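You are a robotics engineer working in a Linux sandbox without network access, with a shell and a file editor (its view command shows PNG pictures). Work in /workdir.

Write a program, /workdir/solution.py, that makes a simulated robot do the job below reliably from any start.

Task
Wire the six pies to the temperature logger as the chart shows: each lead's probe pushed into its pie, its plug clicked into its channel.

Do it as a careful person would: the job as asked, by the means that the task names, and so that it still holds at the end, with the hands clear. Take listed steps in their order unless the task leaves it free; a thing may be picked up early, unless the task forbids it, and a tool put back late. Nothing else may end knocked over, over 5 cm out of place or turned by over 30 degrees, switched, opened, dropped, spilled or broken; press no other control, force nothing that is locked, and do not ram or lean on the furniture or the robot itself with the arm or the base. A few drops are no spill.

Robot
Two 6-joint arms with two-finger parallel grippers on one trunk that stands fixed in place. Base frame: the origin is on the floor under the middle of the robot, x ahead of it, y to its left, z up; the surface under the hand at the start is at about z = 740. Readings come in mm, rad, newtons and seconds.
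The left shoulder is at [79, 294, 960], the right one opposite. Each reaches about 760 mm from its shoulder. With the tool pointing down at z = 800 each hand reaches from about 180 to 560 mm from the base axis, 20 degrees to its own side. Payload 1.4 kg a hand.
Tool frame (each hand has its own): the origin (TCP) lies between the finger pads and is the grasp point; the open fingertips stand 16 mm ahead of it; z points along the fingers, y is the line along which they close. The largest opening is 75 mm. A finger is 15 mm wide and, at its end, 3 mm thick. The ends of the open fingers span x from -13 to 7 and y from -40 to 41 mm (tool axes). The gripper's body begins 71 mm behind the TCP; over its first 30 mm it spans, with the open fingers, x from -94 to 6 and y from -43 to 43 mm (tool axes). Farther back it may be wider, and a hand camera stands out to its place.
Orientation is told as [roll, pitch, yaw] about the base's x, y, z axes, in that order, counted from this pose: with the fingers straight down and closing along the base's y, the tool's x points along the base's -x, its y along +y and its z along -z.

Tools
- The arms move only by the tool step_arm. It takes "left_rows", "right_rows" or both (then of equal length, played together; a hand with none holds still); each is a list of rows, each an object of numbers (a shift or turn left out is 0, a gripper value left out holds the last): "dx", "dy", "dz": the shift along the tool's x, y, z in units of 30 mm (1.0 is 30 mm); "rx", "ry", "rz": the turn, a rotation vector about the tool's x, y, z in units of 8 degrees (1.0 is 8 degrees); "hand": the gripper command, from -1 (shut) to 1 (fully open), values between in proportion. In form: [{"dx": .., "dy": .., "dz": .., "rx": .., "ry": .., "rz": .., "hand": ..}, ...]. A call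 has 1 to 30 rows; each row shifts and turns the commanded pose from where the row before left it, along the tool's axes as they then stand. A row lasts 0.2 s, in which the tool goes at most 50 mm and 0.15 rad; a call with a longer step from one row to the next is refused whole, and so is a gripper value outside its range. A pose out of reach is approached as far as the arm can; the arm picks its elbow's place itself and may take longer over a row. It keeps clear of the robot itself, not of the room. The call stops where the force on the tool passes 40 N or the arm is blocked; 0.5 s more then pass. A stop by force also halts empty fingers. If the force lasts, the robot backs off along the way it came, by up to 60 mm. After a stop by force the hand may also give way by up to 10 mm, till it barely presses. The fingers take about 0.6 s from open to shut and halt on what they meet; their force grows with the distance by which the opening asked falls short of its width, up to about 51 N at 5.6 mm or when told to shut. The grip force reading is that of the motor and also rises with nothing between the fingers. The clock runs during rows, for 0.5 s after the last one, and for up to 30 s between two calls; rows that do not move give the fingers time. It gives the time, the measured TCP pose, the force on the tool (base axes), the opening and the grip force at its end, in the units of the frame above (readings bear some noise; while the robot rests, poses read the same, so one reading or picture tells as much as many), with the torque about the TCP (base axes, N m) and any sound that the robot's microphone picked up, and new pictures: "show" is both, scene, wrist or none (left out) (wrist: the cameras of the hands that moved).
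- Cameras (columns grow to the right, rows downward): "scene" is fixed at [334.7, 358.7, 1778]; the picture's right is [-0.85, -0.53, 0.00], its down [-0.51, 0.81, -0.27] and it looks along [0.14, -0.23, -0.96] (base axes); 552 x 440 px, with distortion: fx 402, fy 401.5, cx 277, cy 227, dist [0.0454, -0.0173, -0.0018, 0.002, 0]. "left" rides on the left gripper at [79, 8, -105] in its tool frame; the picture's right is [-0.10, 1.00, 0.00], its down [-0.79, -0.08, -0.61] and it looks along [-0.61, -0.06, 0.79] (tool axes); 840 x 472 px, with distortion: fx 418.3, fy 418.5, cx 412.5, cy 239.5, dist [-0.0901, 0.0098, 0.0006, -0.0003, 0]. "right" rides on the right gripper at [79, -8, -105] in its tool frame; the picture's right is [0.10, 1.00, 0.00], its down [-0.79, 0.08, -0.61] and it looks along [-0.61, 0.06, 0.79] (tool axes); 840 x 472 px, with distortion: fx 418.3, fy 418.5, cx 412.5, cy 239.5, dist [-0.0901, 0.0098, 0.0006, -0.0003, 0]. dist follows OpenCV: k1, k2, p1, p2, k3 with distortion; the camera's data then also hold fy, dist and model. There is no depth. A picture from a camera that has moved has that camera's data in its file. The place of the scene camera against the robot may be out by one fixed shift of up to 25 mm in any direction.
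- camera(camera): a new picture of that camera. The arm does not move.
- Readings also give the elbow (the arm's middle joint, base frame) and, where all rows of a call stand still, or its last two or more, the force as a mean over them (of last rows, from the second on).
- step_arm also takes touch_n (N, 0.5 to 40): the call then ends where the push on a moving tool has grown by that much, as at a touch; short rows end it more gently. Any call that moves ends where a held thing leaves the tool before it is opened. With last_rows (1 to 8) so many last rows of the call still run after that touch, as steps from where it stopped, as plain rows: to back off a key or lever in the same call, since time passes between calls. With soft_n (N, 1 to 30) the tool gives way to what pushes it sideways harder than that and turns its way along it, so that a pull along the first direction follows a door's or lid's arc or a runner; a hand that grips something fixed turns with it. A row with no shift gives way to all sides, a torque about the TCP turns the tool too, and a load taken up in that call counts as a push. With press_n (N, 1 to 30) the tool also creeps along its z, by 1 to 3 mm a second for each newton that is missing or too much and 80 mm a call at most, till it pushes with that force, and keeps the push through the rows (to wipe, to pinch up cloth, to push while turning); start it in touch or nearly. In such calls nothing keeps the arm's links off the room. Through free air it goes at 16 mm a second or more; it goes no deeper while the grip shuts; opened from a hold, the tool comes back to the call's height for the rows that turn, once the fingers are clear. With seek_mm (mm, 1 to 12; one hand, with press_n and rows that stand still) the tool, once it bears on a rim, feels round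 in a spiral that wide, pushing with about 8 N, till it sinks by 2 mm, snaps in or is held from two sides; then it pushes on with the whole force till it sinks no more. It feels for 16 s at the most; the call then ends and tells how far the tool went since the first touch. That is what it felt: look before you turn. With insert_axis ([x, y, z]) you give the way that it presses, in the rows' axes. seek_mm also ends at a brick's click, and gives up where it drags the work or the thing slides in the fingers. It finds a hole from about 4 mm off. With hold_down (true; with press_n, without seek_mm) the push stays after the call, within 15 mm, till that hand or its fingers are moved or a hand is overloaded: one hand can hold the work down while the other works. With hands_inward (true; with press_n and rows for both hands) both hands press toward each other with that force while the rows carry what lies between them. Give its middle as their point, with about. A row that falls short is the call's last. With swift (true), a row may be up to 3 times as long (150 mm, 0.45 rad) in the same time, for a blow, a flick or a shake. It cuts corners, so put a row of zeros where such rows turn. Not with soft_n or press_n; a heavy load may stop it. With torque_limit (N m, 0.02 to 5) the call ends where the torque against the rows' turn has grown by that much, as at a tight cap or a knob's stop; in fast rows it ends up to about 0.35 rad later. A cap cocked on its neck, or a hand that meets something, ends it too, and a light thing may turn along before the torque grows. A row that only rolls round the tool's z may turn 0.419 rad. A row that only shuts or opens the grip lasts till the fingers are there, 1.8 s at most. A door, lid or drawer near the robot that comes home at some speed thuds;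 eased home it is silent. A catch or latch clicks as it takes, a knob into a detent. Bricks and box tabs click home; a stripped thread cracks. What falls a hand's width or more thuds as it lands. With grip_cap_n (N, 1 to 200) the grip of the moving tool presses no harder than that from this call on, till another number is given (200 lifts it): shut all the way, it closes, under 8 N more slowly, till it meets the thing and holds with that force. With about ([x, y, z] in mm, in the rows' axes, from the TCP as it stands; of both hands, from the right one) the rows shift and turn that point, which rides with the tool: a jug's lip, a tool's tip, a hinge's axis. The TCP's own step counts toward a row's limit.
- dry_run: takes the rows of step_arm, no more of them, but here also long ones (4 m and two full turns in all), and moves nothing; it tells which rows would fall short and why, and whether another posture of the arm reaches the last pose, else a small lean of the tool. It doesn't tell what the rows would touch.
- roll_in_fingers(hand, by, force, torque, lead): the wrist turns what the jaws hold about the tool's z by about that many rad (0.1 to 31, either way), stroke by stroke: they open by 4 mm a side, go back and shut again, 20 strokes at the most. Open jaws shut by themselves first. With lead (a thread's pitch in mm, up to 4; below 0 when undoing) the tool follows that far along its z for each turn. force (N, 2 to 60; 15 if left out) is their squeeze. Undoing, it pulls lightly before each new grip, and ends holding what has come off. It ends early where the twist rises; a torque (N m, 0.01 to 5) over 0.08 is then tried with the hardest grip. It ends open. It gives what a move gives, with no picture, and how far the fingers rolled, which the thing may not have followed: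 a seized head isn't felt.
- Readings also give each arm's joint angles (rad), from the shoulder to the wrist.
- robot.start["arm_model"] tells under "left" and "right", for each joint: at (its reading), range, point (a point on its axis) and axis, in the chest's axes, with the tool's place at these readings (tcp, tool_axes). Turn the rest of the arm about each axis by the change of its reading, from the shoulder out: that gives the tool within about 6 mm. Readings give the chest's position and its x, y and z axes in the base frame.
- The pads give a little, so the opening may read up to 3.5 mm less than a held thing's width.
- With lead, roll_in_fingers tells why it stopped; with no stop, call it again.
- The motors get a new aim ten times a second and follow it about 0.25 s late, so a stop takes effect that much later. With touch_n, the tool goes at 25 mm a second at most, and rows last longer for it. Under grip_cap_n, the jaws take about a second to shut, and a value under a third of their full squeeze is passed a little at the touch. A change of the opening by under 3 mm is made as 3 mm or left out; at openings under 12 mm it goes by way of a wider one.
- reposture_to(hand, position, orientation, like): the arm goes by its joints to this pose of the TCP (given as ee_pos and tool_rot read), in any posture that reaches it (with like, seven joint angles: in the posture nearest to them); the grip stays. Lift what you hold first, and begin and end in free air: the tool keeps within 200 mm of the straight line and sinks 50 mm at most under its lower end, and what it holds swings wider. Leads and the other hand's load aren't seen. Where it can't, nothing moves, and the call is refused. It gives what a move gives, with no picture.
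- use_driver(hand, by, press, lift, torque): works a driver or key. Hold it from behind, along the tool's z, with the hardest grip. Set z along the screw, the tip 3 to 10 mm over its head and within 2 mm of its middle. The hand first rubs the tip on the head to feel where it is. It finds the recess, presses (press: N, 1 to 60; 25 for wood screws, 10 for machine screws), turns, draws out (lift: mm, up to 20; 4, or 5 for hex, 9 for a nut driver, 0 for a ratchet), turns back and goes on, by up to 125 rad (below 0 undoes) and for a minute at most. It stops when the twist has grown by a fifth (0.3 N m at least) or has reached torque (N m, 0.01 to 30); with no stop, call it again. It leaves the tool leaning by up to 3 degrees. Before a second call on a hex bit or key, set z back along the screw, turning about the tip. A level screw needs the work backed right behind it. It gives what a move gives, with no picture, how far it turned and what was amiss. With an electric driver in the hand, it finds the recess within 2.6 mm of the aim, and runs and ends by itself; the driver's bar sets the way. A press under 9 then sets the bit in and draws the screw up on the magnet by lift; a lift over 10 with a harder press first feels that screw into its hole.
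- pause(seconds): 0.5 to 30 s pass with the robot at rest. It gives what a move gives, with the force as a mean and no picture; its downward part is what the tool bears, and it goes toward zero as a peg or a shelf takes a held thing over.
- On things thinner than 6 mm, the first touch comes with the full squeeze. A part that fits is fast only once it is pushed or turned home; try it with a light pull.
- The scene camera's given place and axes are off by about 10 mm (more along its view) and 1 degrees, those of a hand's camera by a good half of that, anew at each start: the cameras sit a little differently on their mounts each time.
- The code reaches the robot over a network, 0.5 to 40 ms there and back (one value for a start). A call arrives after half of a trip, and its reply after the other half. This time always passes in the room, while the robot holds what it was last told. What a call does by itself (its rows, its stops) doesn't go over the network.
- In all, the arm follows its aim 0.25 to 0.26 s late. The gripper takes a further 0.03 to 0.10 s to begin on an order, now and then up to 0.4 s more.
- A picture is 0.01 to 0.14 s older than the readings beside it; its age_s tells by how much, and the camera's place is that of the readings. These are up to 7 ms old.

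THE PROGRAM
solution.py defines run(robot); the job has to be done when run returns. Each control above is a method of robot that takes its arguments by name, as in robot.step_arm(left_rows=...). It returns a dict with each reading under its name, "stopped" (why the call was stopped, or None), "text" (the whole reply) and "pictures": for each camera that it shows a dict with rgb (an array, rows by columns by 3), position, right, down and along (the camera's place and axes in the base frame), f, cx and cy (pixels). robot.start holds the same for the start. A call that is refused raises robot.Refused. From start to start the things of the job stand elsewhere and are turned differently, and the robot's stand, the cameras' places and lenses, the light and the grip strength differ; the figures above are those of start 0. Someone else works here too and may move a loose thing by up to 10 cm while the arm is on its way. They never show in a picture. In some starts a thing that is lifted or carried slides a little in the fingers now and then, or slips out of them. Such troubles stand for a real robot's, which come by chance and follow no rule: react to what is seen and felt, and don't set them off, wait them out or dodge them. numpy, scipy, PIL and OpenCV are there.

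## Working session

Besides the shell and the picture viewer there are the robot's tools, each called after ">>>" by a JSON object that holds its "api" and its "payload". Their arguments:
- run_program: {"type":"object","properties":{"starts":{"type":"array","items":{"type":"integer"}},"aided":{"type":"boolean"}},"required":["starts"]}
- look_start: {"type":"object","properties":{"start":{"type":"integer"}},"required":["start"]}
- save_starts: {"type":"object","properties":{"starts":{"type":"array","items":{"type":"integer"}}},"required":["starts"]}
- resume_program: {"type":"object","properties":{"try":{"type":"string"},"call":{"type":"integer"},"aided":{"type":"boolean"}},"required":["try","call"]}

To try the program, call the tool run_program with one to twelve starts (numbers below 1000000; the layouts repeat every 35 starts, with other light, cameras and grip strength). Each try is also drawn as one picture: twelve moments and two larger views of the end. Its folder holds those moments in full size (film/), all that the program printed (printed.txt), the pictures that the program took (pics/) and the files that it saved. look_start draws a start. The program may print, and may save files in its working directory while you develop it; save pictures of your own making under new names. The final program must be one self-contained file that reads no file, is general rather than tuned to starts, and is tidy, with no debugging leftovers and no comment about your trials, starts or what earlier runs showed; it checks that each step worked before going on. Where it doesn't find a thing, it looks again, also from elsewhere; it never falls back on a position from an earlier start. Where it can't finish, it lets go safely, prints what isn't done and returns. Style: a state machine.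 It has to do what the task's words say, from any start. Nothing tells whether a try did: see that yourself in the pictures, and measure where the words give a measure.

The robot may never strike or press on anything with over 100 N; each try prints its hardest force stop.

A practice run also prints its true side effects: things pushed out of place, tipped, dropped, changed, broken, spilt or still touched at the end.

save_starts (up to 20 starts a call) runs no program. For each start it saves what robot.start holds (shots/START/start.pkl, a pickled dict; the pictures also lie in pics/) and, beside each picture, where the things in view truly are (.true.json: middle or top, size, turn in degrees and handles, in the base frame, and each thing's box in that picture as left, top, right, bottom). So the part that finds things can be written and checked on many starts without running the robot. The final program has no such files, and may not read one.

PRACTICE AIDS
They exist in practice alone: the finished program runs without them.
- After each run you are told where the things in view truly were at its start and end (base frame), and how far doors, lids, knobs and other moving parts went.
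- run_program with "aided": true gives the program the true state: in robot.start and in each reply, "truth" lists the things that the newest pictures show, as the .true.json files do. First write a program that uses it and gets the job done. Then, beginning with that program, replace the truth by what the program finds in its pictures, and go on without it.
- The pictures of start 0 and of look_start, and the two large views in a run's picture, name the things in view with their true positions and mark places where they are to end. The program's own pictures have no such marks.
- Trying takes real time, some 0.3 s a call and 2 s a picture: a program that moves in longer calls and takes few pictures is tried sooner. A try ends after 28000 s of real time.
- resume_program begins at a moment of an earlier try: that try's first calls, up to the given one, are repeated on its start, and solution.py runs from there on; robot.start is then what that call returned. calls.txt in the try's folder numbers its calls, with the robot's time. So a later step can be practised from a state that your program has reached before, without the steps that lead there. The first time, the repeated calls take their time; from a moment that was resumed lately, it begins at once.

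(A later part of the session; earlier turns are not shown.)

```bash
cd /workdir; cp tmp/final_064.py solution.py; cat dev/t94.py; cat dev/t70.py; sed -n 1,200p dev/p3_ends.py
```

```text
# enter-stage views of given ends: t94.py 062_668:red_plug ...
import sys; sys.path.insert(0,'dev')
from ev import *
rows=[]
for a in sys.argv[1:]:
    run,name=a.split(':'); run=run.replace('_','_start'); c,k=name.split('_')
    idx="ABCDEF".index(CHART[c][0]) if k=='probe' else 5+CHART[c][1]
    vs=views(run); sel=[v for v in vs if v.tag in(name+'_enter',)]; sel=(sel[:2]+sel[2:][-2:])+[v for v in vs if v.tag==name+'_release']
    ims=[]
    for v in sel:
        load(v); P=Rig.holes_at(v.tin,v.logger)[idx]; uv=np.clip(v.project(P+8*UP),0,[839,471]).astype(int); h=60 if v.tag.endswith('release') else 130
        im=cv2.copyMakeBorder(v.rgb[...,::-1],h,h,h,h,0)[uv[1]:uv[1]+2*h,uv[0]:uv[0]+2*h]; im=cv2.resize(im,(240,240),interpolation=cv2.INTER_CUBIC)
        im=(255*(im/255.)**.7).astype(np.uint8)[::-1,::-1].copy(); cv2.putText(im,f'{run[9:]} {v.n}',(2,14),0,.5,(0,255,255),1); ims.append(im)
    while len(ims)<5: ims.insert(-1,ims[0]*0)
    rows.append(np.hstack([ims[i] for i in (0,1,2,4)]))
if len(rows)%2: rows.append(rows[0]*0)
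cv2.imwrite('tmp/m.png',np.vstack([np.hstack(rows[i:i+2]) for i in range(0,len(rows),2)]))
import sys,re,pickle,glob,numpy as np; sys.path.insert(0,'/workdir/dev')
from core import *
n=0;runs=0
for d in sorted(sum((glob.glob(f'runs/{r}_*') for r in sys.argv[1:]),[])):
    try: fh=open(d+'/views.pkl','rb')
    except OSError: continue
    T={};done=set();runs+=1
    while 1:
        try: v=pickle.load(fh)
        except EOFError: break
        if v.tag.endswith('release'): done.add(' '.join(v.tag.split('_')[:2]))
        for t in v.truth or []:
            if t['name'] in done: T.setdefault(t['name'],[]).append(int(t['centre'][2]))
    for k,z in T.items():
        n+=1; s=807 if 'plug' in k else 798
        if max(z[0],z[-1])>s: print(d[5:],k,z[0]-s,z[-1]-s)
print(runs,n)


# ---------------------------------------------------------------- the leads' ends in pictures

# Logarithms of red/green and blue/green, less those of the table's wood.
TINTS = {"wood": (0, 0), "crust": (.3, -.35), "grey": (-.17, .36), "red": (.85, .3), "green": (-.9, -.13),
         "blue": (-.6, 1.0), "purple": (.4, 1.35)}
BODY_RADIUS = 5.9
BODY_LENGTH = {"plug": 27.6, "probe": 33.6}
GRIP_TO_FRONT = {kind: length - 3.2 for kind, length in BODY_LENGTH.items()}
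PIN_LENGTH = {"plug": 14.0, "probe": 32.0}
PIN_RADIUS = {"plug": 1.75, "probe": 1.5}
AXIS_Z = TABLE_Z + BODY_RADIUS           # height of the axis of an end that lies on the table


def wood_colour(rgb):
    pixels = rgb[::4, ::4].reshape(-1, 3) + 1.0
    red, blue = np.log(pixels[:, [0, 2]] / pixels[:, [1]]).T
    wood = (red > .05) & (red < .5) & (blue < -.3) & (blue > -.8) & (pixels[:, 1] > 45)
    return np.median(pixels[wood], 0) if wood.sum() > 500 else None


def against_wood(image, wood):
    """Logarithms of a picture's colours less those of the wood nearby, so that shade drops out."""
    ratio = np.log((image + 3) / np.float32(wood + 3))
    small = ratio[::4, ::4]
    weight = np.float32((norm(small[..., [0, 2]] - small[..., [1]]) < .17) & (small[..., 1] > -1.5))[..., None]
    sums = cv2.GaussianBlur(np.dstack([small * weight, weight]), (0, 0), 3.5)
    return ratio - cv2.resize(sums[..., :3] / (sums[..., 3:] + .01), image.shape[1::-1])


def ramp(x):
    return np.clip(x + .5, 0, 1)


def hand_parts(width):
    """Corners of the convex parts of a gripper in its tool frame: both fingers and the body."""
    finger = np.array([[6, 0, 16], [6, 3.5, 16], [-4, 0, 16], [-4, 3.5, 16], [6, 0, -75], [6, 31, -55],
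                       [6, 31, -75], [-80, 0, -58], [-70, 34, -50], [-60, 34, -75]]) + [0, width / 2, 0]
    return [finger, finger * [1, -1, 1], box_corners((-94, -60, -100), (0, 60, -57))]


def in_tool_frame(view):
    """The view with its camera's pose given in the frame of the hand that carries it."""
    view = copy.copy(view)
    view.pos, view.R = view.mount
    return view


def own_hand(view):
    """The parts of the hand that carries the camera, in the frame in which the view's pose is given."""
    p, R = view.mount
    return [view.pos + (part - p) @ R @ view.R.T for part in hand_parts(view.width)]


class End:
    """A probe or plug: the middle of its body's front face, and the direction in which its pin points."""

    seeming = 0.0        # if it is held: how far from its place it seems to be in the hand's pictures
    pitchedness = 0.0    # if it lies with its rear up: by how much that fits its picture better than lying level

    def __init__(self, kind, front, axis):
        self.kind, self.front, self.axis = kind, front, axis

    def along(self, distance):
        return self.front + np.multiply.outer(distance, self.axis)

    @property
    def tip(self):
        return self.along(PIN_LENGTH[self.kind])

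    @property
    def middle(self):
        return self.along(-BODY_LENGTH[self.kind] / 2)

    @property
    def grip(self):
        return self.along(-GRIP_TO_FRONT[self.kind])

    @property
    def raised(self):
        """How much higher its middle is than when it lies level, if it rests on the table with its rear up."""
        sine, half = -self.axis[..., 2], BODY_LENGTH[self.kind] / 2
        cosine = np.sqrt(1 - sine ** 2)
        on_tip = (half + PIN_LENGTH[self.kind]) * sine + PIN_RADIUS[self.kind] * cosine
        return np.maximum(half * sine + BODY_RADIUS * cosine, on_tip) - BODY_RADIUS

    @property
    def lifted(self):
        """The same for the place where it is gripped."""
        return self.grip[2] - self.middle[2] + self.raised

    @property
    def hangs(self):
        return self.lifted > 15

    def carried(self, p, R):
        """This end, given in the frame (p, R), in the base frame."""
        return End(self.kind, p + turn(R, self.front), turn(R, self.axis))

    def strip(self, view, along, across):
        """Points beside the axis, as a camera sees it."""
        points = self.along(along)
        return points + np.asarray(across)[..., None] * unit(np.cross(points - view.pos, self.axis))


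def outline_of(kind):
    """Rows of: along, across, radius by which it bulges along, outward along and across, weight."""
    length, pin, r = BODY_LENGTH[kind], PIN_LENGTH[kind], BODY_RADIUS
    half = [(s, r, 0, 0, 1, 1) for s in np.linspace(2.5 - length, -2, 9)]
    half += [(0, t, np.sqrt((r - .3) ** 2 - t * t), 1, .2, 1.5) for t in (2.8, 3.5, 4.2)]
    half += [(-length, t, -np.sqrt((r - .3) ** 2 - t * t), -1, .2, 2.5) for t in (4.3, 4.8)]
    half += [(-length - s, 3.7 - .105 * s, 0, 0, 1, 1) for s in (4.5, 6.5, 8.5)]
    half += [(s, PIN_RADIUS[kind], 0, 0, 1, .7) for s in np.linspace(5, pin - 5, 5)] + [(pin - .3, .3, 0, 1, 0, .5)]
    return np.vstack([half, np.array(half) * [1, -1, 1, 1, -1, 1]])


OUTLINES = {kind: outline_of(kind) for kind in BODY_LENGTH}


class Sight:
    """A view in which ends of one colour are sought, leaving out what lies behind the given convex parts.

    An end is sought among those that place(x) gives for stacks of parameters x, scaled to about a mm.
    Of its outline, only what lies less than `back` behind the front face is used."""

    def __init__(self, view, colour, hidden=(), back=50.0):
        self.view, self.back = view, back
        self.pale = colour == "white"        # its shaded end face is as dim as the table, so only its side shows
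        self.image = cv2.GaussianBlur(view.rgb.astype(np.float32), (0, 0), .7)
        self.logs = np.log(self.image + 15) @ np.float32(2 * np.eye(3) - 1 / 3)     # tints count double
        ratio = against_wood(self.image, view.wood)
        tint, brightness = ratio[..., [0, 2]] - ratio[..., [1]], ratio.mean(-1)
        distance = {name: norm(tint - np.float32(centre)) for name, centre in TINTS.items()}

        def share(*names):
            nearest = lambda inside: np.min([d for name, d in distance.items() if (name in names) == inside], 0)
            return ramp((nearest(False) - nearest(True)) / .3)

        self.neutral, self.warm = share("grey", "wood", "crust"), share("wood", "crust")
        if colour == "white":
            self.own = share("grey") * ramp((brightness - .1) / .2)
        elif colour == "black":
            sheen = 2.6 * np.clip(tint[..., 1] - tint[..., 0], 0, .52) ** 2
            self.own = share("grey", "wood") * ramp((sheen - .72 - brightness) / .2)
        else:
            self.own = share(colour)
        self.bare = self.warm * ramp((brightness + .65) / .25) * ramp((.4 - brightness) / .2)
        self.ratio = ratio  # dev
        self.shown = 1 - np.float32(silhouette(view, hidden))
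        self.layers = np.dstack([self.logs, self.own])

    def table(self, kind):
        return OUTLINES[kind][OUTLINES[kind][:, 0] > -self.back]

    def outline(self, end):
        """Points of the outline of a stack of ends, their outward directions, and their weights where in view."""
        along, across, bulge, out_along, out_across, weight = self.table(end.kind).T[..., None]
        axis = end.axis[:, None]
        points = end.front[:, None] + along * axis
        rays = unit(points - self.view.pos)
        sideways = np.cross(rays, axis)
        if self.pale:
            bulge = np.where(np.sum(rays * axis, -1, keepdims=True) < 0, -np.abs(bulge), bulge)
        sine = np.clip(norm(sideways), .35, 1)[..., None]
        points = points + (bulge * np.sqrt(1 - sine ** 2) * axis + across * sideways) / sine
        shown, seen = self.view.sample(points, self.shown)
        return points, (out_along * axis + out_across * sideways) / sine, weight[:, 0] * shown * seen

    def quality(self, end):
        """How well the picture shows the outlines of a stack of ends, from 0 to 1, and the share of them in view."""
        points, outward, weight = self.outline(end)
        table = self.table(end.kind)
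        inner, outer = (self.view.sample(points + sign * outward, self.layers)[0] for sign in (-1, 1))
        body, side = table[:, 0] < 0, np.int32(table[:, 1] > 0)
        votes = weight[:, None] * (body & (side == [[0], [1]])) + 1e-6
        paint = (votes @ inner / votes.sum(-1, keepdims=True))[:, side]
        unlike = lambda a, b: 1 - 1 / (1 + np.sum((a - b)[..., :3] ** 2, -1) / .12)
        edge = unlike(inner, outer)
        painted = np.maximum(unlike(outer, paint) - unlike(inner, paint), inner[..., 3] - outer[..., 3])
        value = np.where(table[:, 0] <= 0, (edge + painted) * (.3 + .2 * inner[..., 3]), edge)
        seen = weight.sum(1) / table[:, 5].sum()
        return np.sum(value * weight, 1) / table[:, 5].sum() / (.7 * seen + .3), seen

    def search(self, place, spans):
        """The best parameters on a grid of unit steps, and their quality."""
        trials = np.array(list(itertools.product(*[np.arange(-n, n + 1.0) for n in spans])))
        scores = self.quality(place(trials))[0] - .03 * np.sum((trials / np.maximum(spans, 1)) ** 2, 1)
        return trials[scores.argmax()], scores.max()

    def refine(self, place, x, spread):
        """The end near place(x) whose outline lies on the picture's edges; spread is how far from 0 x may be."""
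        for reach in (1.4, 1.0, .8):
            points, outward, weight = (part[0] for part in self.outline(place(x[None])))
            steps = np.linspace(-reach, reach, 15)
            profile = self.view.sample(points[:, None] + steps[:, None] * outward[:, None], self.image)[0]
            slope = norm(np.gradient(profile, steps, axis=1)) ** 4 + 1e-3
            edges = self.view.project(points + (slope @ steps / slope.sum(1))[:, None] * outward)
            normals = self.view.project(points + outward) - self.view.project(points)
            normals *= (np.sqrt(weight) * np.minimum(slope.max(1) ** .25 / 30, 1) / .15 / norm(normals) ** 2)[:, None]
```

```bash
cd /workdir; python3 dev/t70.py 059 060 062 065 2>&1 | tail -30; ls runs | tail -30
```

```text
059_start639 green plug 1 1
059_start647 white plug 2 3
060_start642 red plug 2 2
060_start650 purple probe 3 3
060_start650 red plug 2 2
060_start655 blue probe 3 3
062_start668 red plug 3 3
062_start671 blue probe 3 3
062_start696 black plug 1 0
062_start696 white plug 1 1
065_start1064 purple probe 3 3
065_start1067 blue plug 2 3
065_start1081 black plug 1 0
48 523
062_start685
062_start690
062_start693
062_start696
062_start697
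063_start665
064_start1015
064_start1019
064_start1021
064_start1022
064_start1024
064_start1027
064_start1030
064_start1033
064_start1035
064_start1043
064_start1047
064_start1049
065_start1051
065_start1052
065_start1055
065_start1057
065_start1061
065_start1063
065_start1064
065_start1066
065_start1067
065_start1069
065_start1072
065_start1081
```

```bash
cd /workdir; python3 dev/t94.py 059_647:white_plug 060_642:red_plug 060_650:purple_probe 060_650:red_plug 060_655:blue_probe 062_668:red_plug 062_671:blue_probe 065_1064:purple_probe 065_1067:blue_plug; cat dev/p8_job.py
```

```text
# ---------------------------------------------------------------- the job

# The chart: each lead's colour, its pie and its channel.
CHART = {"blue": ("A", 5), "black": ("B", 2), "purple": ("C", 6), "red": ("D", 3), "green": ("E", 1), "white": ("F", 4)}
# The leads that are laid out on either side, from the tin outward. In this order none is drawn across another's ends.
LEADS = {"right": ("black", "white", "purple"), "left": ("green", "blue", "red")}
MIDDLE_SOCKETS = (8, 9)          # among the holes: channels 3 and 4


class Task:
    """One end to be put into its hole."""

    def __init__(self, arm, colour, kind):
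        self.arm, self.colour, self.kind = arm, colour, kind
        pie, channel = CHART[colour]
        self.hole = "ABCDEF".index(pie) if kind == "probe" else 5 + channel
        self.partner = None                  # the lead's other end
        self.done = False
        self.failures = 0

    def __str__(self):
        return "the %s %s" % (self.colour, self.kind)


class Job:
    """The state machine. Each state is a method that returns the name of the next one."""

    TRIES = 4
    AFTER_TROUBLE = {"survey": "survey", "plan": "choose", "take_hooked": "lay_down", "unhook": "lay_down",
                     "lay_down": "release", "release": "retreat", "recover": "retreat",
                     "retreat": "choose", "inspect": "finish", "finish": None}

    def __init__(self, robot):
        self.rig = Rig(robot)
        self.tasks = []
        self.state = "survey"
        self.surveys = 0
        self.task = self.arm = self.end = self.held = self.landing = self.hole = self.tip = self.obstacle = None
        self.hooked = None                   # a task whose lead is caught under the logger
        self.stances = []                    # those tried with the end that is held

    def run(self):
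        while self.state:
            H.state(self)  # dev
            try:
                self.state = getattr(self, self.state)()
            except (Trouble, self.rig.robot.Refused, ValueError) as trouble:     # ValueError: a fit has broken down
                print("%s: %s" % (self.state, trouble))
                H.log("TROUBLE", trouble)  # dev
                self.state = self.AFTER_TROUBLE.get(self.state, "recover")

    def survey(self):
        rig, self.surveys = self.rig, self.surveys + 1
        if self.surveys > 2:
            return "finish"
        survey(rig)
        across = np.r_[PIE_GRID[:, 1], SOCKET_ROW[:, 1]]
        for colour in LEADS["right"] + LEADS["left"]:
            arm = rig.left if colour in LEADS["left"] else rig.right
            probe, plug = Task(arm, colour, "probe"), Task(arm, colour, "plug")
            probe.partner, plug.partner = plug, probe
            # The end whose hole is nearer to the lead's side goes first: it drags the other end least.
            self.tasks += sorted((probe, plug), key=lambda task: -arm.side * across[task.hole])
        return "plan"

    def find(self, task):
        """Look for a task's end on the table, first where its lead is laid out."""
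        arm, last = task.arm, task.partner.hole in self.rig.standing
        out = min(230 + 75 * LEADS[arm.name].index(task.colour), 280 if last else 400)
        hint = np.array([380, self.rig.tin[1] + arm.side * out, AXIS_Z])
        return seek(self.rig, arm, task.colour, (task.kind,) if last else (task.kind, task.partner.kind), hint)

    def plan(self):
        """See whether the logger stands on the left lead that lies next to it."""
        task = next(task for task in self.tasks if task.arm is self.rig.left)
        self.arm = task.arm
        self.hooked = task if self.find(task).hooked else None
        return "choose"

    def choose(self):
        waiting = [task for task in self.tasks if task.hole not in self.rig.standing and task.failures < self.TRIES]
        if not waiting:
            return "inspect"
        self.task = min(waiting, key=lambda task: task.failures // 2)
        if self.arm not in (None, self.task.arm):
            go_home(self.rig, self.arm)
        self.arm, self.held, self.stances, self.rig.snapped = self.task.arm, None, [], False
        return "seek"

    def seek(self):
        self.end = self.find(self.task)
        return "approach"

    def approach(self):
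        rig, arm = self.rig, self.arm
        if grasps(rig, arm, self.end) or not in_the_way(rig, arm, self.end):
            self.end, *self.landing = approach(rig, arm, self.task.colour, self.end)
        self.obstacle = in_the_way(rig, arm, self.end)
        return "make_room" if self.obstacle else "pick"

    def make_room(self):
        push_aside(self.arm, self.obstacle, self.end)
        return "retreat"

    def pick(self):
        self.held = pick(self.arm, self.task.colour, self.end, *self.landing)
        return "lift"

    def lift(self):
        self.held = lift(self.arm, self.task.colour, self.held)
        if self.held.grip[0] < -5 - 2 * self.task.failures:
            raise Trouble("%s sits too near the edge of the pads" % self.task)
        return "swing"

    def swing(self):
        rig, arm, task = self.rig, self.arm, self.task
        swings = plan_swing(rig, arm, self.held, task.hole)
        tether = rig.holes[task.partner.hole] + 42 * UP if task.partner.hole in rig.standing else None
        meet(rig, arm, self.held, tether)
        self.held = pivot(rig, arm, task.colour, self.held, *swings)
        part(rig, arm)
        self.held = in_hand(arm.look(), task.colour, self.held, (6, 3, 1, 0, 1), (4, 2.5, 2, .7, 2), trust=.5)
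        return "hover"

    def hover(self):
        self.hole, stance = hover(self.rig, self.arm, self.held, self.task.hole, self.stances)
        self.stances.append(stance)
        self.tip = self.hole - 9 * UP        # where the end is looked for if it leaves the fingers
        return "enter"

    def enter(self):
        task, self.rig.snapped = self.task, False
        self.held, entered = enter(self.rig, self.arm, task.colour, self.held, task.hole, self.hole, self.stances[-1])
        if not entered and len(self.stances) == 3:
            raise Trouble("%s does not find its hole" % task)
        return "push" if entered else "hover"

    def push(self):
        for _ in range(3):
            self.tip = tip_of(self.arm, self.held)
            if push_home(self.rig, self.arm, self.held, self.task.hole):
                return "take_hooked" if self.hooked and self.task.hole in MIDDLE_SOCKETS else "release"
            if not holding(self.arm):
                raise Trouble("%s has left the fingers" % self.task)
            loosen(self.arm)                 # this lets the end line up with its hole
            self.arm.stay(opening=0, grip_cap_n=FULL_GRIP)
        raise Trouble("%s does not snap in" % self.task)

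    def take_hooked(self):
        """While one hand keeps hold of a plug in the logger, the other takes an end of the lead that is caught."""
        rig, task = self.rig, self.hooked
        if task.arm is self.arm:
            return "release"
        self.end, *landing = approach(rig, task.arm, task.colour, self.find(task))
        pick(task.arm, task.colour, self.end, *landing)
        return "unhook"

    def unhook(self):
        flat = self.arm.read_pose
        H.draw(self.arm.look(), [], "flat", sc=1)  # dev
        try:
            tip_logger(self.rig, self.arm, self.held, flat, range(3, 27))
            H.draw(self.arm.look(), [], "tipped", sc=1)  # dev
            if not tow(self.hooked.arm, unit(self.end.axis * [1, 1, 0])):
                raise Trouble("the %s lead does not come out from under the logger" % self.hooked.colour)
        finally:
            H.draw(self.hooked.arm.look(), [], "towed", sc=1)  # dev
            tip_logger(self.rig, self.arm, self.held, flat, (10, 8, 6, 4, 2, 0, 0))
        return "lay_down"

    def lay_down(self):
        arm, self.hooked = self.hooked.arm, None
        arm.relax()
        if holding(arm):
            lower_to_table(arm, *arm.pose, (12, 18, 24, 30))
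            arm.relax()
            arm.stay(2, opening=RELEASE_OPENING)
        rise(arm, OVER_ENDS)
        go_home(self.rig, arm)
        return "release"

    def regrip(self):
        task = self.task
        withdraw(self.arm)
        self.held = take_again(self.rig, self.arm, task.colour, self.held, task.hole, self.tip)
        return "push" if self.held else "retreat"

    def release(self):
        self.task.done, self.held = self.rig.snapped, None
        self.rig.standing[self.task.hole] = self.task.colour
        withdraw(self.arm)
        rise(self.arm, OVER_LEADS)
        H.draw(self.arm.look(), [], "left", sc=1)  # dev
        return "choose"

    def recover(self):
        """Lay down what the hand holds. An end that sticks in its hole is gripped anew, unless it is home."""
        rig, arm, task = self.rig, self.arm, self.task
        task.failures += 1
        H.draw(arm.look(), [], "trouble", sc=1)  # dev
        arm.relax()
        if abs(rig.other(arm).pose[0][1] - home_pose(rig.other(arm))[0][1]) > 40:
            part(rig, arm)
        again = self.stances and task.failures < self.TRIES
        if self.held is None or not holding(arm):
            return "regrip" if again else "retreat"
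        arm.stay(opening=0, grip_cap_n=FULL_GRIP)
        from_hole = tip_of(arm, self.held) - rig.holes[task.hole]
        if norm(from_hole[:2]) < 18 and from_hole[2] < 8 and (rig.snapped or not draw_out(arm)):
            arm.relax()
            return "regrip" if again and not rig.snapped else "release"
        rise(arm, OVER_ENDS)
        set_down(rig, arm, self.held, self.end.grip)
        return "retreat"

    def retreat(self):
        """Take both hands home, open, and see whether tin and logger are still in their places."""
        rig, arm = self.rig, self.arm
        arm.relax()
        arm.stay(2, opening=max(arm.width, RELEASE_OPENING))
        rise(arm, OVER_LEADS)
        go_home(rig)
        look_over(rig)
        return "choose"

    def inspect(self):
        """See that no end has come out again."""
        go_home(self.rig)
        empty = look_over(self.rig)
        self.rig.popped &= not empty
        for task in self.tasks:
            if task.hole in empty:
                task.done, task.failures = False, task.failures + 1
                del self.rig.standing[task.hole]
        return "choose" if empty else "finish"

    def finish(self):
        left = [str(task) for task in self.tasks if not task.done] if self.tasks else ["all of the wiring"]
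        left += ["an end that was heard to pop out"] * self.rig.popped
        print("not done: " + ", ".join(left) if left else "all six pies are wired")
        go_home(self.rig)


def run(robot):
    robot = H.wrap(robot)  # dev
    Job(robot).run()
```

View /workdir/tmp/m.png

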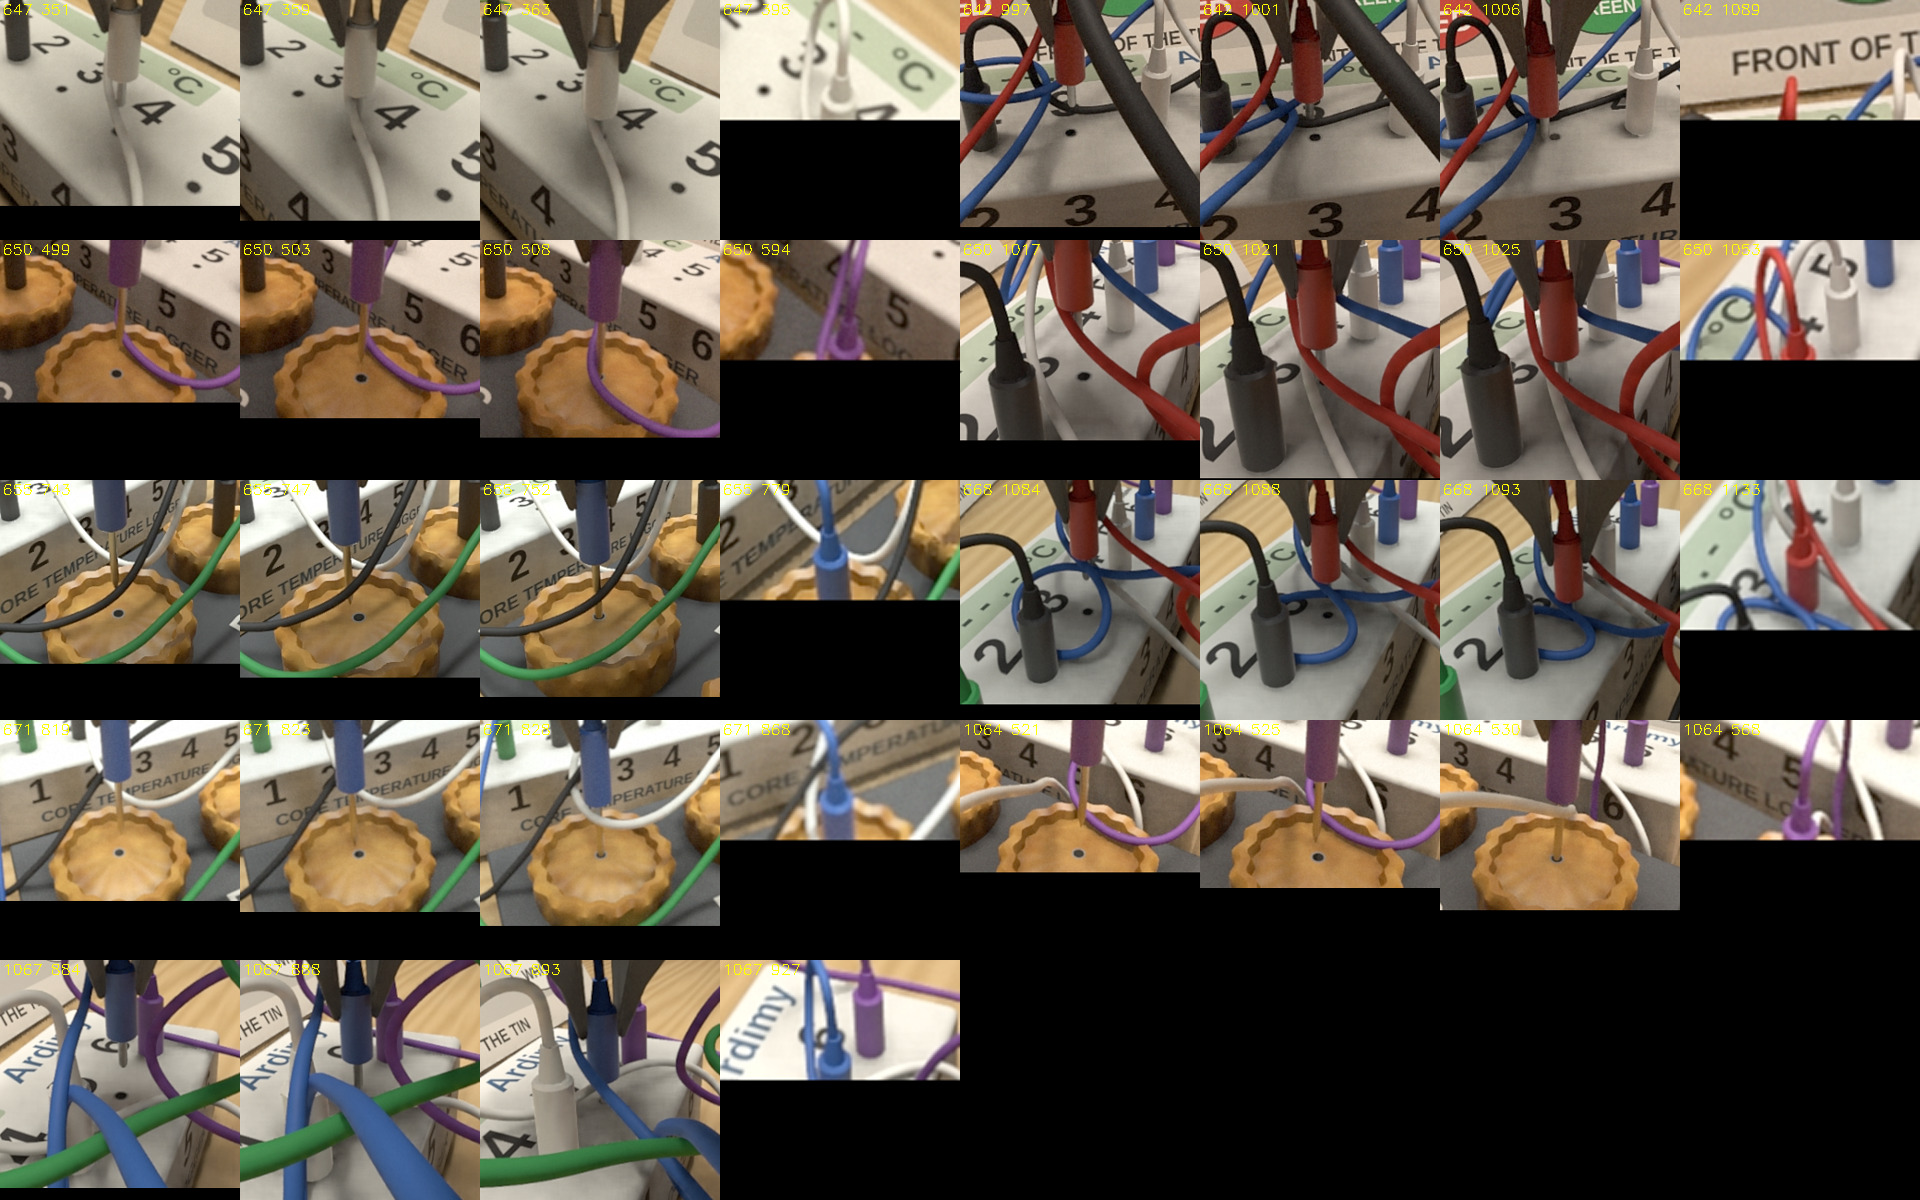

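```bash
cd /workdir; cat dev/ev.py; sed -n 200,330p dev/p3_ends.py; grep -n "def sight" -A32 dev/p4_survey.py; grep -n "def sample" -B2 -A14 dev/p1_geom.py; nproc
```

```text
import sys,time,pickle,glob,json; sys.path.insert(0,'dev')
from core import *
import harness as H
np.set_printoptions(precision=1,suppress=True,linewidth=200)
def views(run):
    out=[]; fh=open(f'runs/{run}/views.pkl','rb')
    files={f:np.array(json.load(open(f))['position']) for f in glob.glob(f'runs/{run}/pics/*t.json')}
    used=set()
    while 1:
        try: v=pickle.load(fh)
        except EOFError: break
        c=[f for f in sorted(files) if f.endswith(v.arm+'.json') and f not in used and norm(files[f]-v.read_pose[0])<.2]
        if not c: continue
        used.add(c[0]); v.file=c[0][:-4]+'png'; out.append(v)
    return out
def load(v): v.rgb=cv2.imread(v.file)[...,::-1].copy(); return v
def truths(vs):
    T={}
    for v in vs:
        for t in v.truth or []:
            if t['name'].endswith(('plug','probe')):
                c,k=t['name'].split(); ax=-about_z(t['yaw']+90)[:,0]
                if ax[0]>0: ax=-ax
                T.setdefault((c,k),End(k,np.array(t['centre'])+ax*(11 if k=='plug' else 6),ax))
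    return T
class FakeRig(Rig):
    def __init__(s,v): s.tin,s.logger=v.tin,v.logger
def one(run):
    vs=views(run); T=truths(vs); rows=[]
    for v in vs:
        if v.tag not in('over','close','hover') and not(run.startswith('012') and v.n in(65,67,69,71)and v.tin is not None and v.width>20): continue
        load(v); furn=[placed(box_corners(lo,hi),pose,0) for pose,lo,hi in FakeRig(v).boxes()[:3]]
        for c in COL[v.arm]:
            if (c,'plug') not in T or (c,'probe') not in T: continue
            s=Sight(v,c,furn+own_hand(v)); mid=(T[c,'plug'].middle+T[c,'probe'].middle)/2
            es=lying_ends(s,('plug','probe'),(380,mid[1]),(210,220))
            for k in('plug','probe'):
                t=T[c,k]; pts=t.along(np.linspace(-45,PIN_LENGTH[k]+8,9))[None]+np.array([[[0,14,0]],[[0,-14,0]]])
                sh,se=v.sample(pts,s.shown); vis=(sh*se).mean()
                near=[e for e in es if norm(e.middle-t.middle)<27 and all(norm(e.middle-t.middle)<=norm(e.middle-T[c,j].middle)+14 for j in('plug','probe'))]
                e=min(near,key=lambda e:(e.kind!=k,-e.score)) if near else None
                if e is not None: e.used=True
                st='miss' if e is None else 'ok' if e.kind==k and e.axis@t.axis>.9 else 'flip' if e.kind==k else 'kind'
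                rows.append((run,v.n,v.tag,c,k,st,vis,e,v))
            for e in es:
                if not hasattr(e,'used'): rows.append((run,v.n,v.tag,c,e.kind,'false',1,e,v))
    return rows
COL={'left':('green','blue','red'),'right':('black','white')}
if __name__=='__main__':
    from multiprocessing import Pool
    if len(sys.argv)>1: COL={'left':(),'right':('black','white')}
    rows=sum(Pool(2).map(one,[r.split('/')[-1] for r in sorted(glob.glob('runs/013*'))+['runs/012_start0']]),[])
    from collections import Counter
    for c in('green','blue','red','black','white'):
        r=[x for x in rows if x[3]==c and x[6]>.95]
        if r: print(c,dict(Counter((x[5],bool(x[7] and x[7].sure)) for x in r)),'ok score pct',np.percentile([x[7].score for x in r if x[5]=='ok'],[0,5,50]).round(2).tolist(),'q',np.percentile([x[7].quality for x in r if x[5]=='ok'],[0,5,50]).round(2).tolist())
    bad=[x for x in rows if x[5]!='ok' and (x[6]>.95 and x[5]=='miss' or x[7] and x[7].sure)]
    ims=[]
    for x in bad[:36]:
        e=x[7] or truths(views(x[0]))[x[3],x[4]]
        im=H.draw(x[8],[e],None,55,2); cv2.putText(im,f'{x[0][-1]}.{x[1]} {x[3]} {x[4]} {x[5]}',(2,14),0,.5,(255,255,255),1)
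        if x[7]: cv2.putText(im,f's{e.score:.2f} q{e.quality:.2f} f{e.filled:.2f} l{e.lead:.2f}',(2,212),0,.42,(255,255,255),1)
        ims.append(im)
    print(len(bad))
    while len(ims)%6: ims.append(ims[0]*0)
    if ims: cv2.imwrite('tmp/m.png',np.vstack([np.hstack(ims[i:i+6]) for i in range(0,len(ims),6)]))
            normals *= (np.sqrt(weight) * np.minimum(slope.max(1) ** .25 / 30, 1) / .15 / norm(normals) ** 2)[:, None]
            for _ in range(3):
                trials = x + .01 * np.eye(len(x) + 1, len(x), -1)
                r = np.sum((self.view.project(self.outline(place(trials))[0]) - edges) * normals, -1)
                J, trust = (r[1:] - r[0]) / .01, 1 / (1 + r[0] ** 2 / 4)
                prior = 1 / np.square(spread)
                x = x - np.linalg.solve(J * trust @ J.T + np.diag(prior), J * trust @ r[0] + prior * x)
        stack = place(x[None])
        end = End(stack.kind, stack.front[0], stack.axis[0])
        end.quality, end.seen = (value[0] for value in self.quality(stack))
        end.eye = self.view.pos
        return end

    def band(self, end, layer, first, last, across):
        """A layer's values in rows across the axis, from first to last along it; rows out of view are left out."""
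        points = end.strip(self.view, np.arange(first, last)[:, None], [across])
        shown, seen = self.view.sample(points, self.shown)
        seen = (seen & (shown > .5)).all(1)
        return self.view.sample(points, layer)[0][seen if seen.mean() > .5 else seen & False]

    def needle(self, end, first, last):
        """How clearly a thin colourless line runs along the axis ahead of the body, from 0 to 1; NaN if hidden."""
        across = [-3.6, -1.2, -.6, 0, .6, 1.2, 3.6]
        band, neutral, warm = (self.band(end, layer, first, last, across) for layer in (self.logs, self.neutral, self.warm))
        band = band[(neutral.min(1) > .5) & (warm.max(1) > .5)]
        contrast = norm(band[:, 1:-1, None] - band[:, None, [0, -1]]).min(2).max(1)
        return ramp((np.median(contrast) - .26) / .24) if len(band) > 2 else np.nan

    def needle_length(self, end):
        """How long a probe's needle looks against a pie, on which it is a darker line; the pie's hole does not count."""
        band = self.band(end, self.logs, 26, 46, np.arange(-4.5, 4.6, .5))
        if len(band) < 12:
            return np.nan
        level, warmth = band.mean(-1), band[..., 0] - band[..., 2]
        darker = np.minimum(level[:, :-10], level[:, 10:]) - level[:, 5:-5]
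        warm = np.min([warmth[:, k:k + 9] for k in range(3, 8)], 0) > .55 * np.median(warmth)
        return 25.5 + np.cumsum(ramp((darker - .09) / .08) * warm - .5, 0).max(1).argmax()

    def pointing(self, end):
        """Above 0 if what is ahead of the body differs more from it in colour than what is behind it."""
        length = BODY_LENGTH[end.kind]
        bands = [self.band(end, self.logs, first, first + 7, [-1, 0, 1]) for first in (5, -length / 2 - 3, -length - 11)]
        if min(map(len, bands)) == 0:
            return np.nan
        ahead, body, behind = (np.median(band.max(1), 0) for band in bands)
        return np.tanh(norm(ahead - body) - norm(behind - body))


def level_end(kind, middle, yaw):
    """Placing of an end that lies level: along, across, and turned in steps of 4 degrees."""
    def place(x):
        axis = about_z(yaw + 4 * x[:, 2])[..., 0]
        return End(kind, middle + x[:, :2] @ about_z(yaw).T[:2] + axis * BODY_LENGTH[kind] / 2, axis)
    return place


def pitched_end(kind, middle, yaw, eye, pitch):
    """Placing as in level_end, but with the rear held up by a pitch and steps of 6 degrees, on the same line of sight."""
    def place(x):
        level = level_end(kind, middle, yaw)(x)
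        axis = (about_z(heading(level.axis)) @ about_y(np.maximum(pitch + 6 * x[:, 3], 0)))[..., 0]
        toward = eye - level.middle
        centre = level.middle + toward * (End(kind, level.front, axis).raised / toward[:, 2])[:, None]
        return End(kind, centre + axis * BODY_LENGTH[kind] / 2, axis)
    return place


def likely_bodies(sight, middle, half):
    """Middles and directions of the blobs in a patch that have the size of an end's body."""
    grid = plane_grid(middle[0] - half[0], middle[0] + half[0], middle[1] - half[1], middle[1] + half[1], AXIS_Z, 1.5)
    own, seen = sight.view.sample(grid, sight.own * sight.shown)
    offsets = 1.5 * np.stack(np.mgrid[-13:14, -13:14], -1)
    yaws, responses = np.arange(0, 180, 12), []
    for yaw in yaws:
        along, across = np.moveaxis(offsets @ about_z(yaw)[:2, :2], -1, 0)
        strips = [(np.abs(along) < 17) & (np.abs(across - at) < width) for at, width in ((0, 5), (-10, 2), (10, 2))]
        inner, *sides = (cv2.filter2D(own * seen, -1, strip / strip.sum()) for strip in strips)
        responses.append(inner - .45 * np.sum(sides, 0))
    best = np.max(responses, 0)
    for _ in range(6):
        peak = np.unravel_index(best.argmax(), best.shape)
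        if best[peak] < .4:
            return
        yaw = yaws[np.argmax([response[peak] for response in responses])]
        yield grid[peak], yaw
        best[np.all(np.abs((grid - grid[peak]) @ about_z(yaw)) < [34, 9, 1], -1)] = 0


def end_at(sight, kinds, pitched, middle, yaw):
    """The end that best explains a blob, with its score and whether its kind and direction are sure; or None."""
    fits = []
    for kind, flip in itertools.product(kinds, (0, 180)):
        place = pitched_end(kind, middle, yaw + flip, sight.view.pos, 24) if pitched else level_end(kind, middle, yaw + flip)
        spans = (9, 3, 5, 4) if pitched else (9, 3, 3)
        end = sight.refine(place, sight.search(place, spans)[0], np.full(len(spans), 9.0))
        signs = np.array([sight.needle(end, 5, 11), sight.pointing(end), sight.needle(end, 17, 30) - .5])
        end.score = end.quality + np.nan_to_num(signs) @ [.1, .25, .3 if kind == "probe" else -.3]
        end.told = np.isfinite(signs[1:1 + len(kinds)]).all()
        fits.append(end)
    end, second = sorted(fits, key=lambda end: -end.score)[:2]
    across = sight.band(end, sight.own, 3 - BODY_LENGTH[end.kind], -2, [-10, -4, -2, 0, 2, 4, 10])
    across = across.mean(0) if len(across) else np.zeros(7)
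    end.filled = np.sort(across[1:6])[2] - .35 * across[[0, 6]].sum()
    end.lead = end.score - second.score
    end.sure = end.lead > (.08 if end.told else .25) and end.seen > .7 and end.quality > .45
    return end if end.score > .5 and end.quality > .33 and end.filled > .5 else None


def lying_ends(sight, kinds, middle, half, pitched=False):
    """The ends that lie in a patch, level or perhaps pitched, the clearest first."""
    ends = filter(None, (end_at(sight, kinds, pitched, *blob) for blob in likely_bodies(sight, middle, half)))
    ends = sorted(ends, key=lambda end: -end.score)
    return [end for k, end in enumerate(ends) if all(norm(end.middle - other.middle) > 11 for other in ends[:k])]


def standing_end(view, colour, kind, front, spans):
    """An upright end, sought within spans above or below a place and to its side."""
    sight, sideways = Sight(view, colour, own_hand(view)), unit(np.cross(front - view.pos, UP))
    place = lambda x: End(kind, front + x @ [UP, sideways], np.tile(-UP, (len(x), 1)))
    return sight.refine(place, sight.search(place, spans)[0], np.full(2, 20.0))


def near_held(held):
    """Placing near a held end, in the tool frame: along it, across it, toward a finger, swung and skewed."""
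    sideways = np.array([0.0, 1, 0])
    across = unit(np.cross(sideways, held.axis))

    def place(x):
        axis = unit(about_y(2 * x[:, 3]) @ held.axis + .04 * x[:, 4:] * sideways)
        return End(held.kind, held.grip + x[:, :3] @ [held.axis, across, sideways] + GRIP_TO_FRONT[held.kind] * axis, axis)
    return place
236:    def sight(self, view, index, expected):
237-        """Where a hole is by a view's reckoning, even if only its neighbours show; None if they do not."""
238-        target = index - self.first
239-        around = (self.pattern - self.pattern[target]) @ about_z(self.pose[2]).T
240-        marks = self.marks(view, expected + around)
241-
242-        def gaps(x, chosen):
243-            holes = expected + x[:3] + around @ about_z(x[3]).T - view.pos
244-            return np.reshape([np.cross(marks[m][1], holes[marks[m][0]]) for m in chosen], (-1, 3))
245-
246-        def fit(chosen):
247-            prior = lambda x: np.r_[np.arcsinh(x[[0, 1, 3]] / [3.5, 3.5, 1.5]), x[2] / 2.5]     # it may have been moved
248-            return least_squares(lambda x: np.r_[gaps(x, chosen).ravel() / .6, prior(x)], np.zeros(4))
249-
250-        every = range(len(marks))
251-        groups = {tuple(np.flatnonzero(norm(gaps(fit(set(pair)).x, every)) < 1.8))
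252-                  for pair in itertools.combinations_with_replacement(every, 2)}
253-        best, hole = 2.4, None
254-        for group in groups:
255-            result = fit(group)
256-            if 4 * len(group) - result.cost > best:
257-                best, hole = 4 * len(group) - result.cost, expected + result.x[:3]
258-                for ray in (marks[m][1] for m in group if marks[m][0] == target):
259-                    hole = view.pos + ray * (ray @ (hole - view.pos))
260-                self.told = [int(marks[m][0]) for m in group], result.x  # dev
261-        H.log("marks", target, [int(k) for k, _ in marks], *((self.told + (f"merit {best:.1f}",)) if hole is not None else ()))  # dev
262-        return hole
263-
264-
265-def look_over(rig):
266-    """Look at tin and logger from above, to find them again if they have been moved; the taken holes that are empty.
267-
268-    A dark end can pass for a hole, so an empty one has to show from several sides. As a lead can hide it,
236-        return self.pos + rays * ((z - self.pos[2]) / rays[..., 2])[..., None]
237-
238:    def sample(self, points, image=None):
239-        """The picture's values at a 2-D array of points, and which of them are in view."""
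240-        uv = self.project(points).astype(np.float32)
241-        image = self.rgb if image is None else image
242-        return cv2.remap(image, uv[..., 0], uv[..., 1], cv2.INTER_LINEAR), self.inside(uv)
243-
244-
245-def silhouette(view, parts):
246-    """Where a picture shows convex parts, given by their corners."""
247-    mask = np.zeros(view.rgb.shape[:2], np.uint8)
248-    for corners in parts:
249-        if np.min((corners - view.pos) @ view.R[:, 2]) > 5:
250-            cv2.fillConvexPoly(mask, cv2.convexHull(np.int32(np.round(view.project(corners)))), 1)
251-    return mask
252-
2
```

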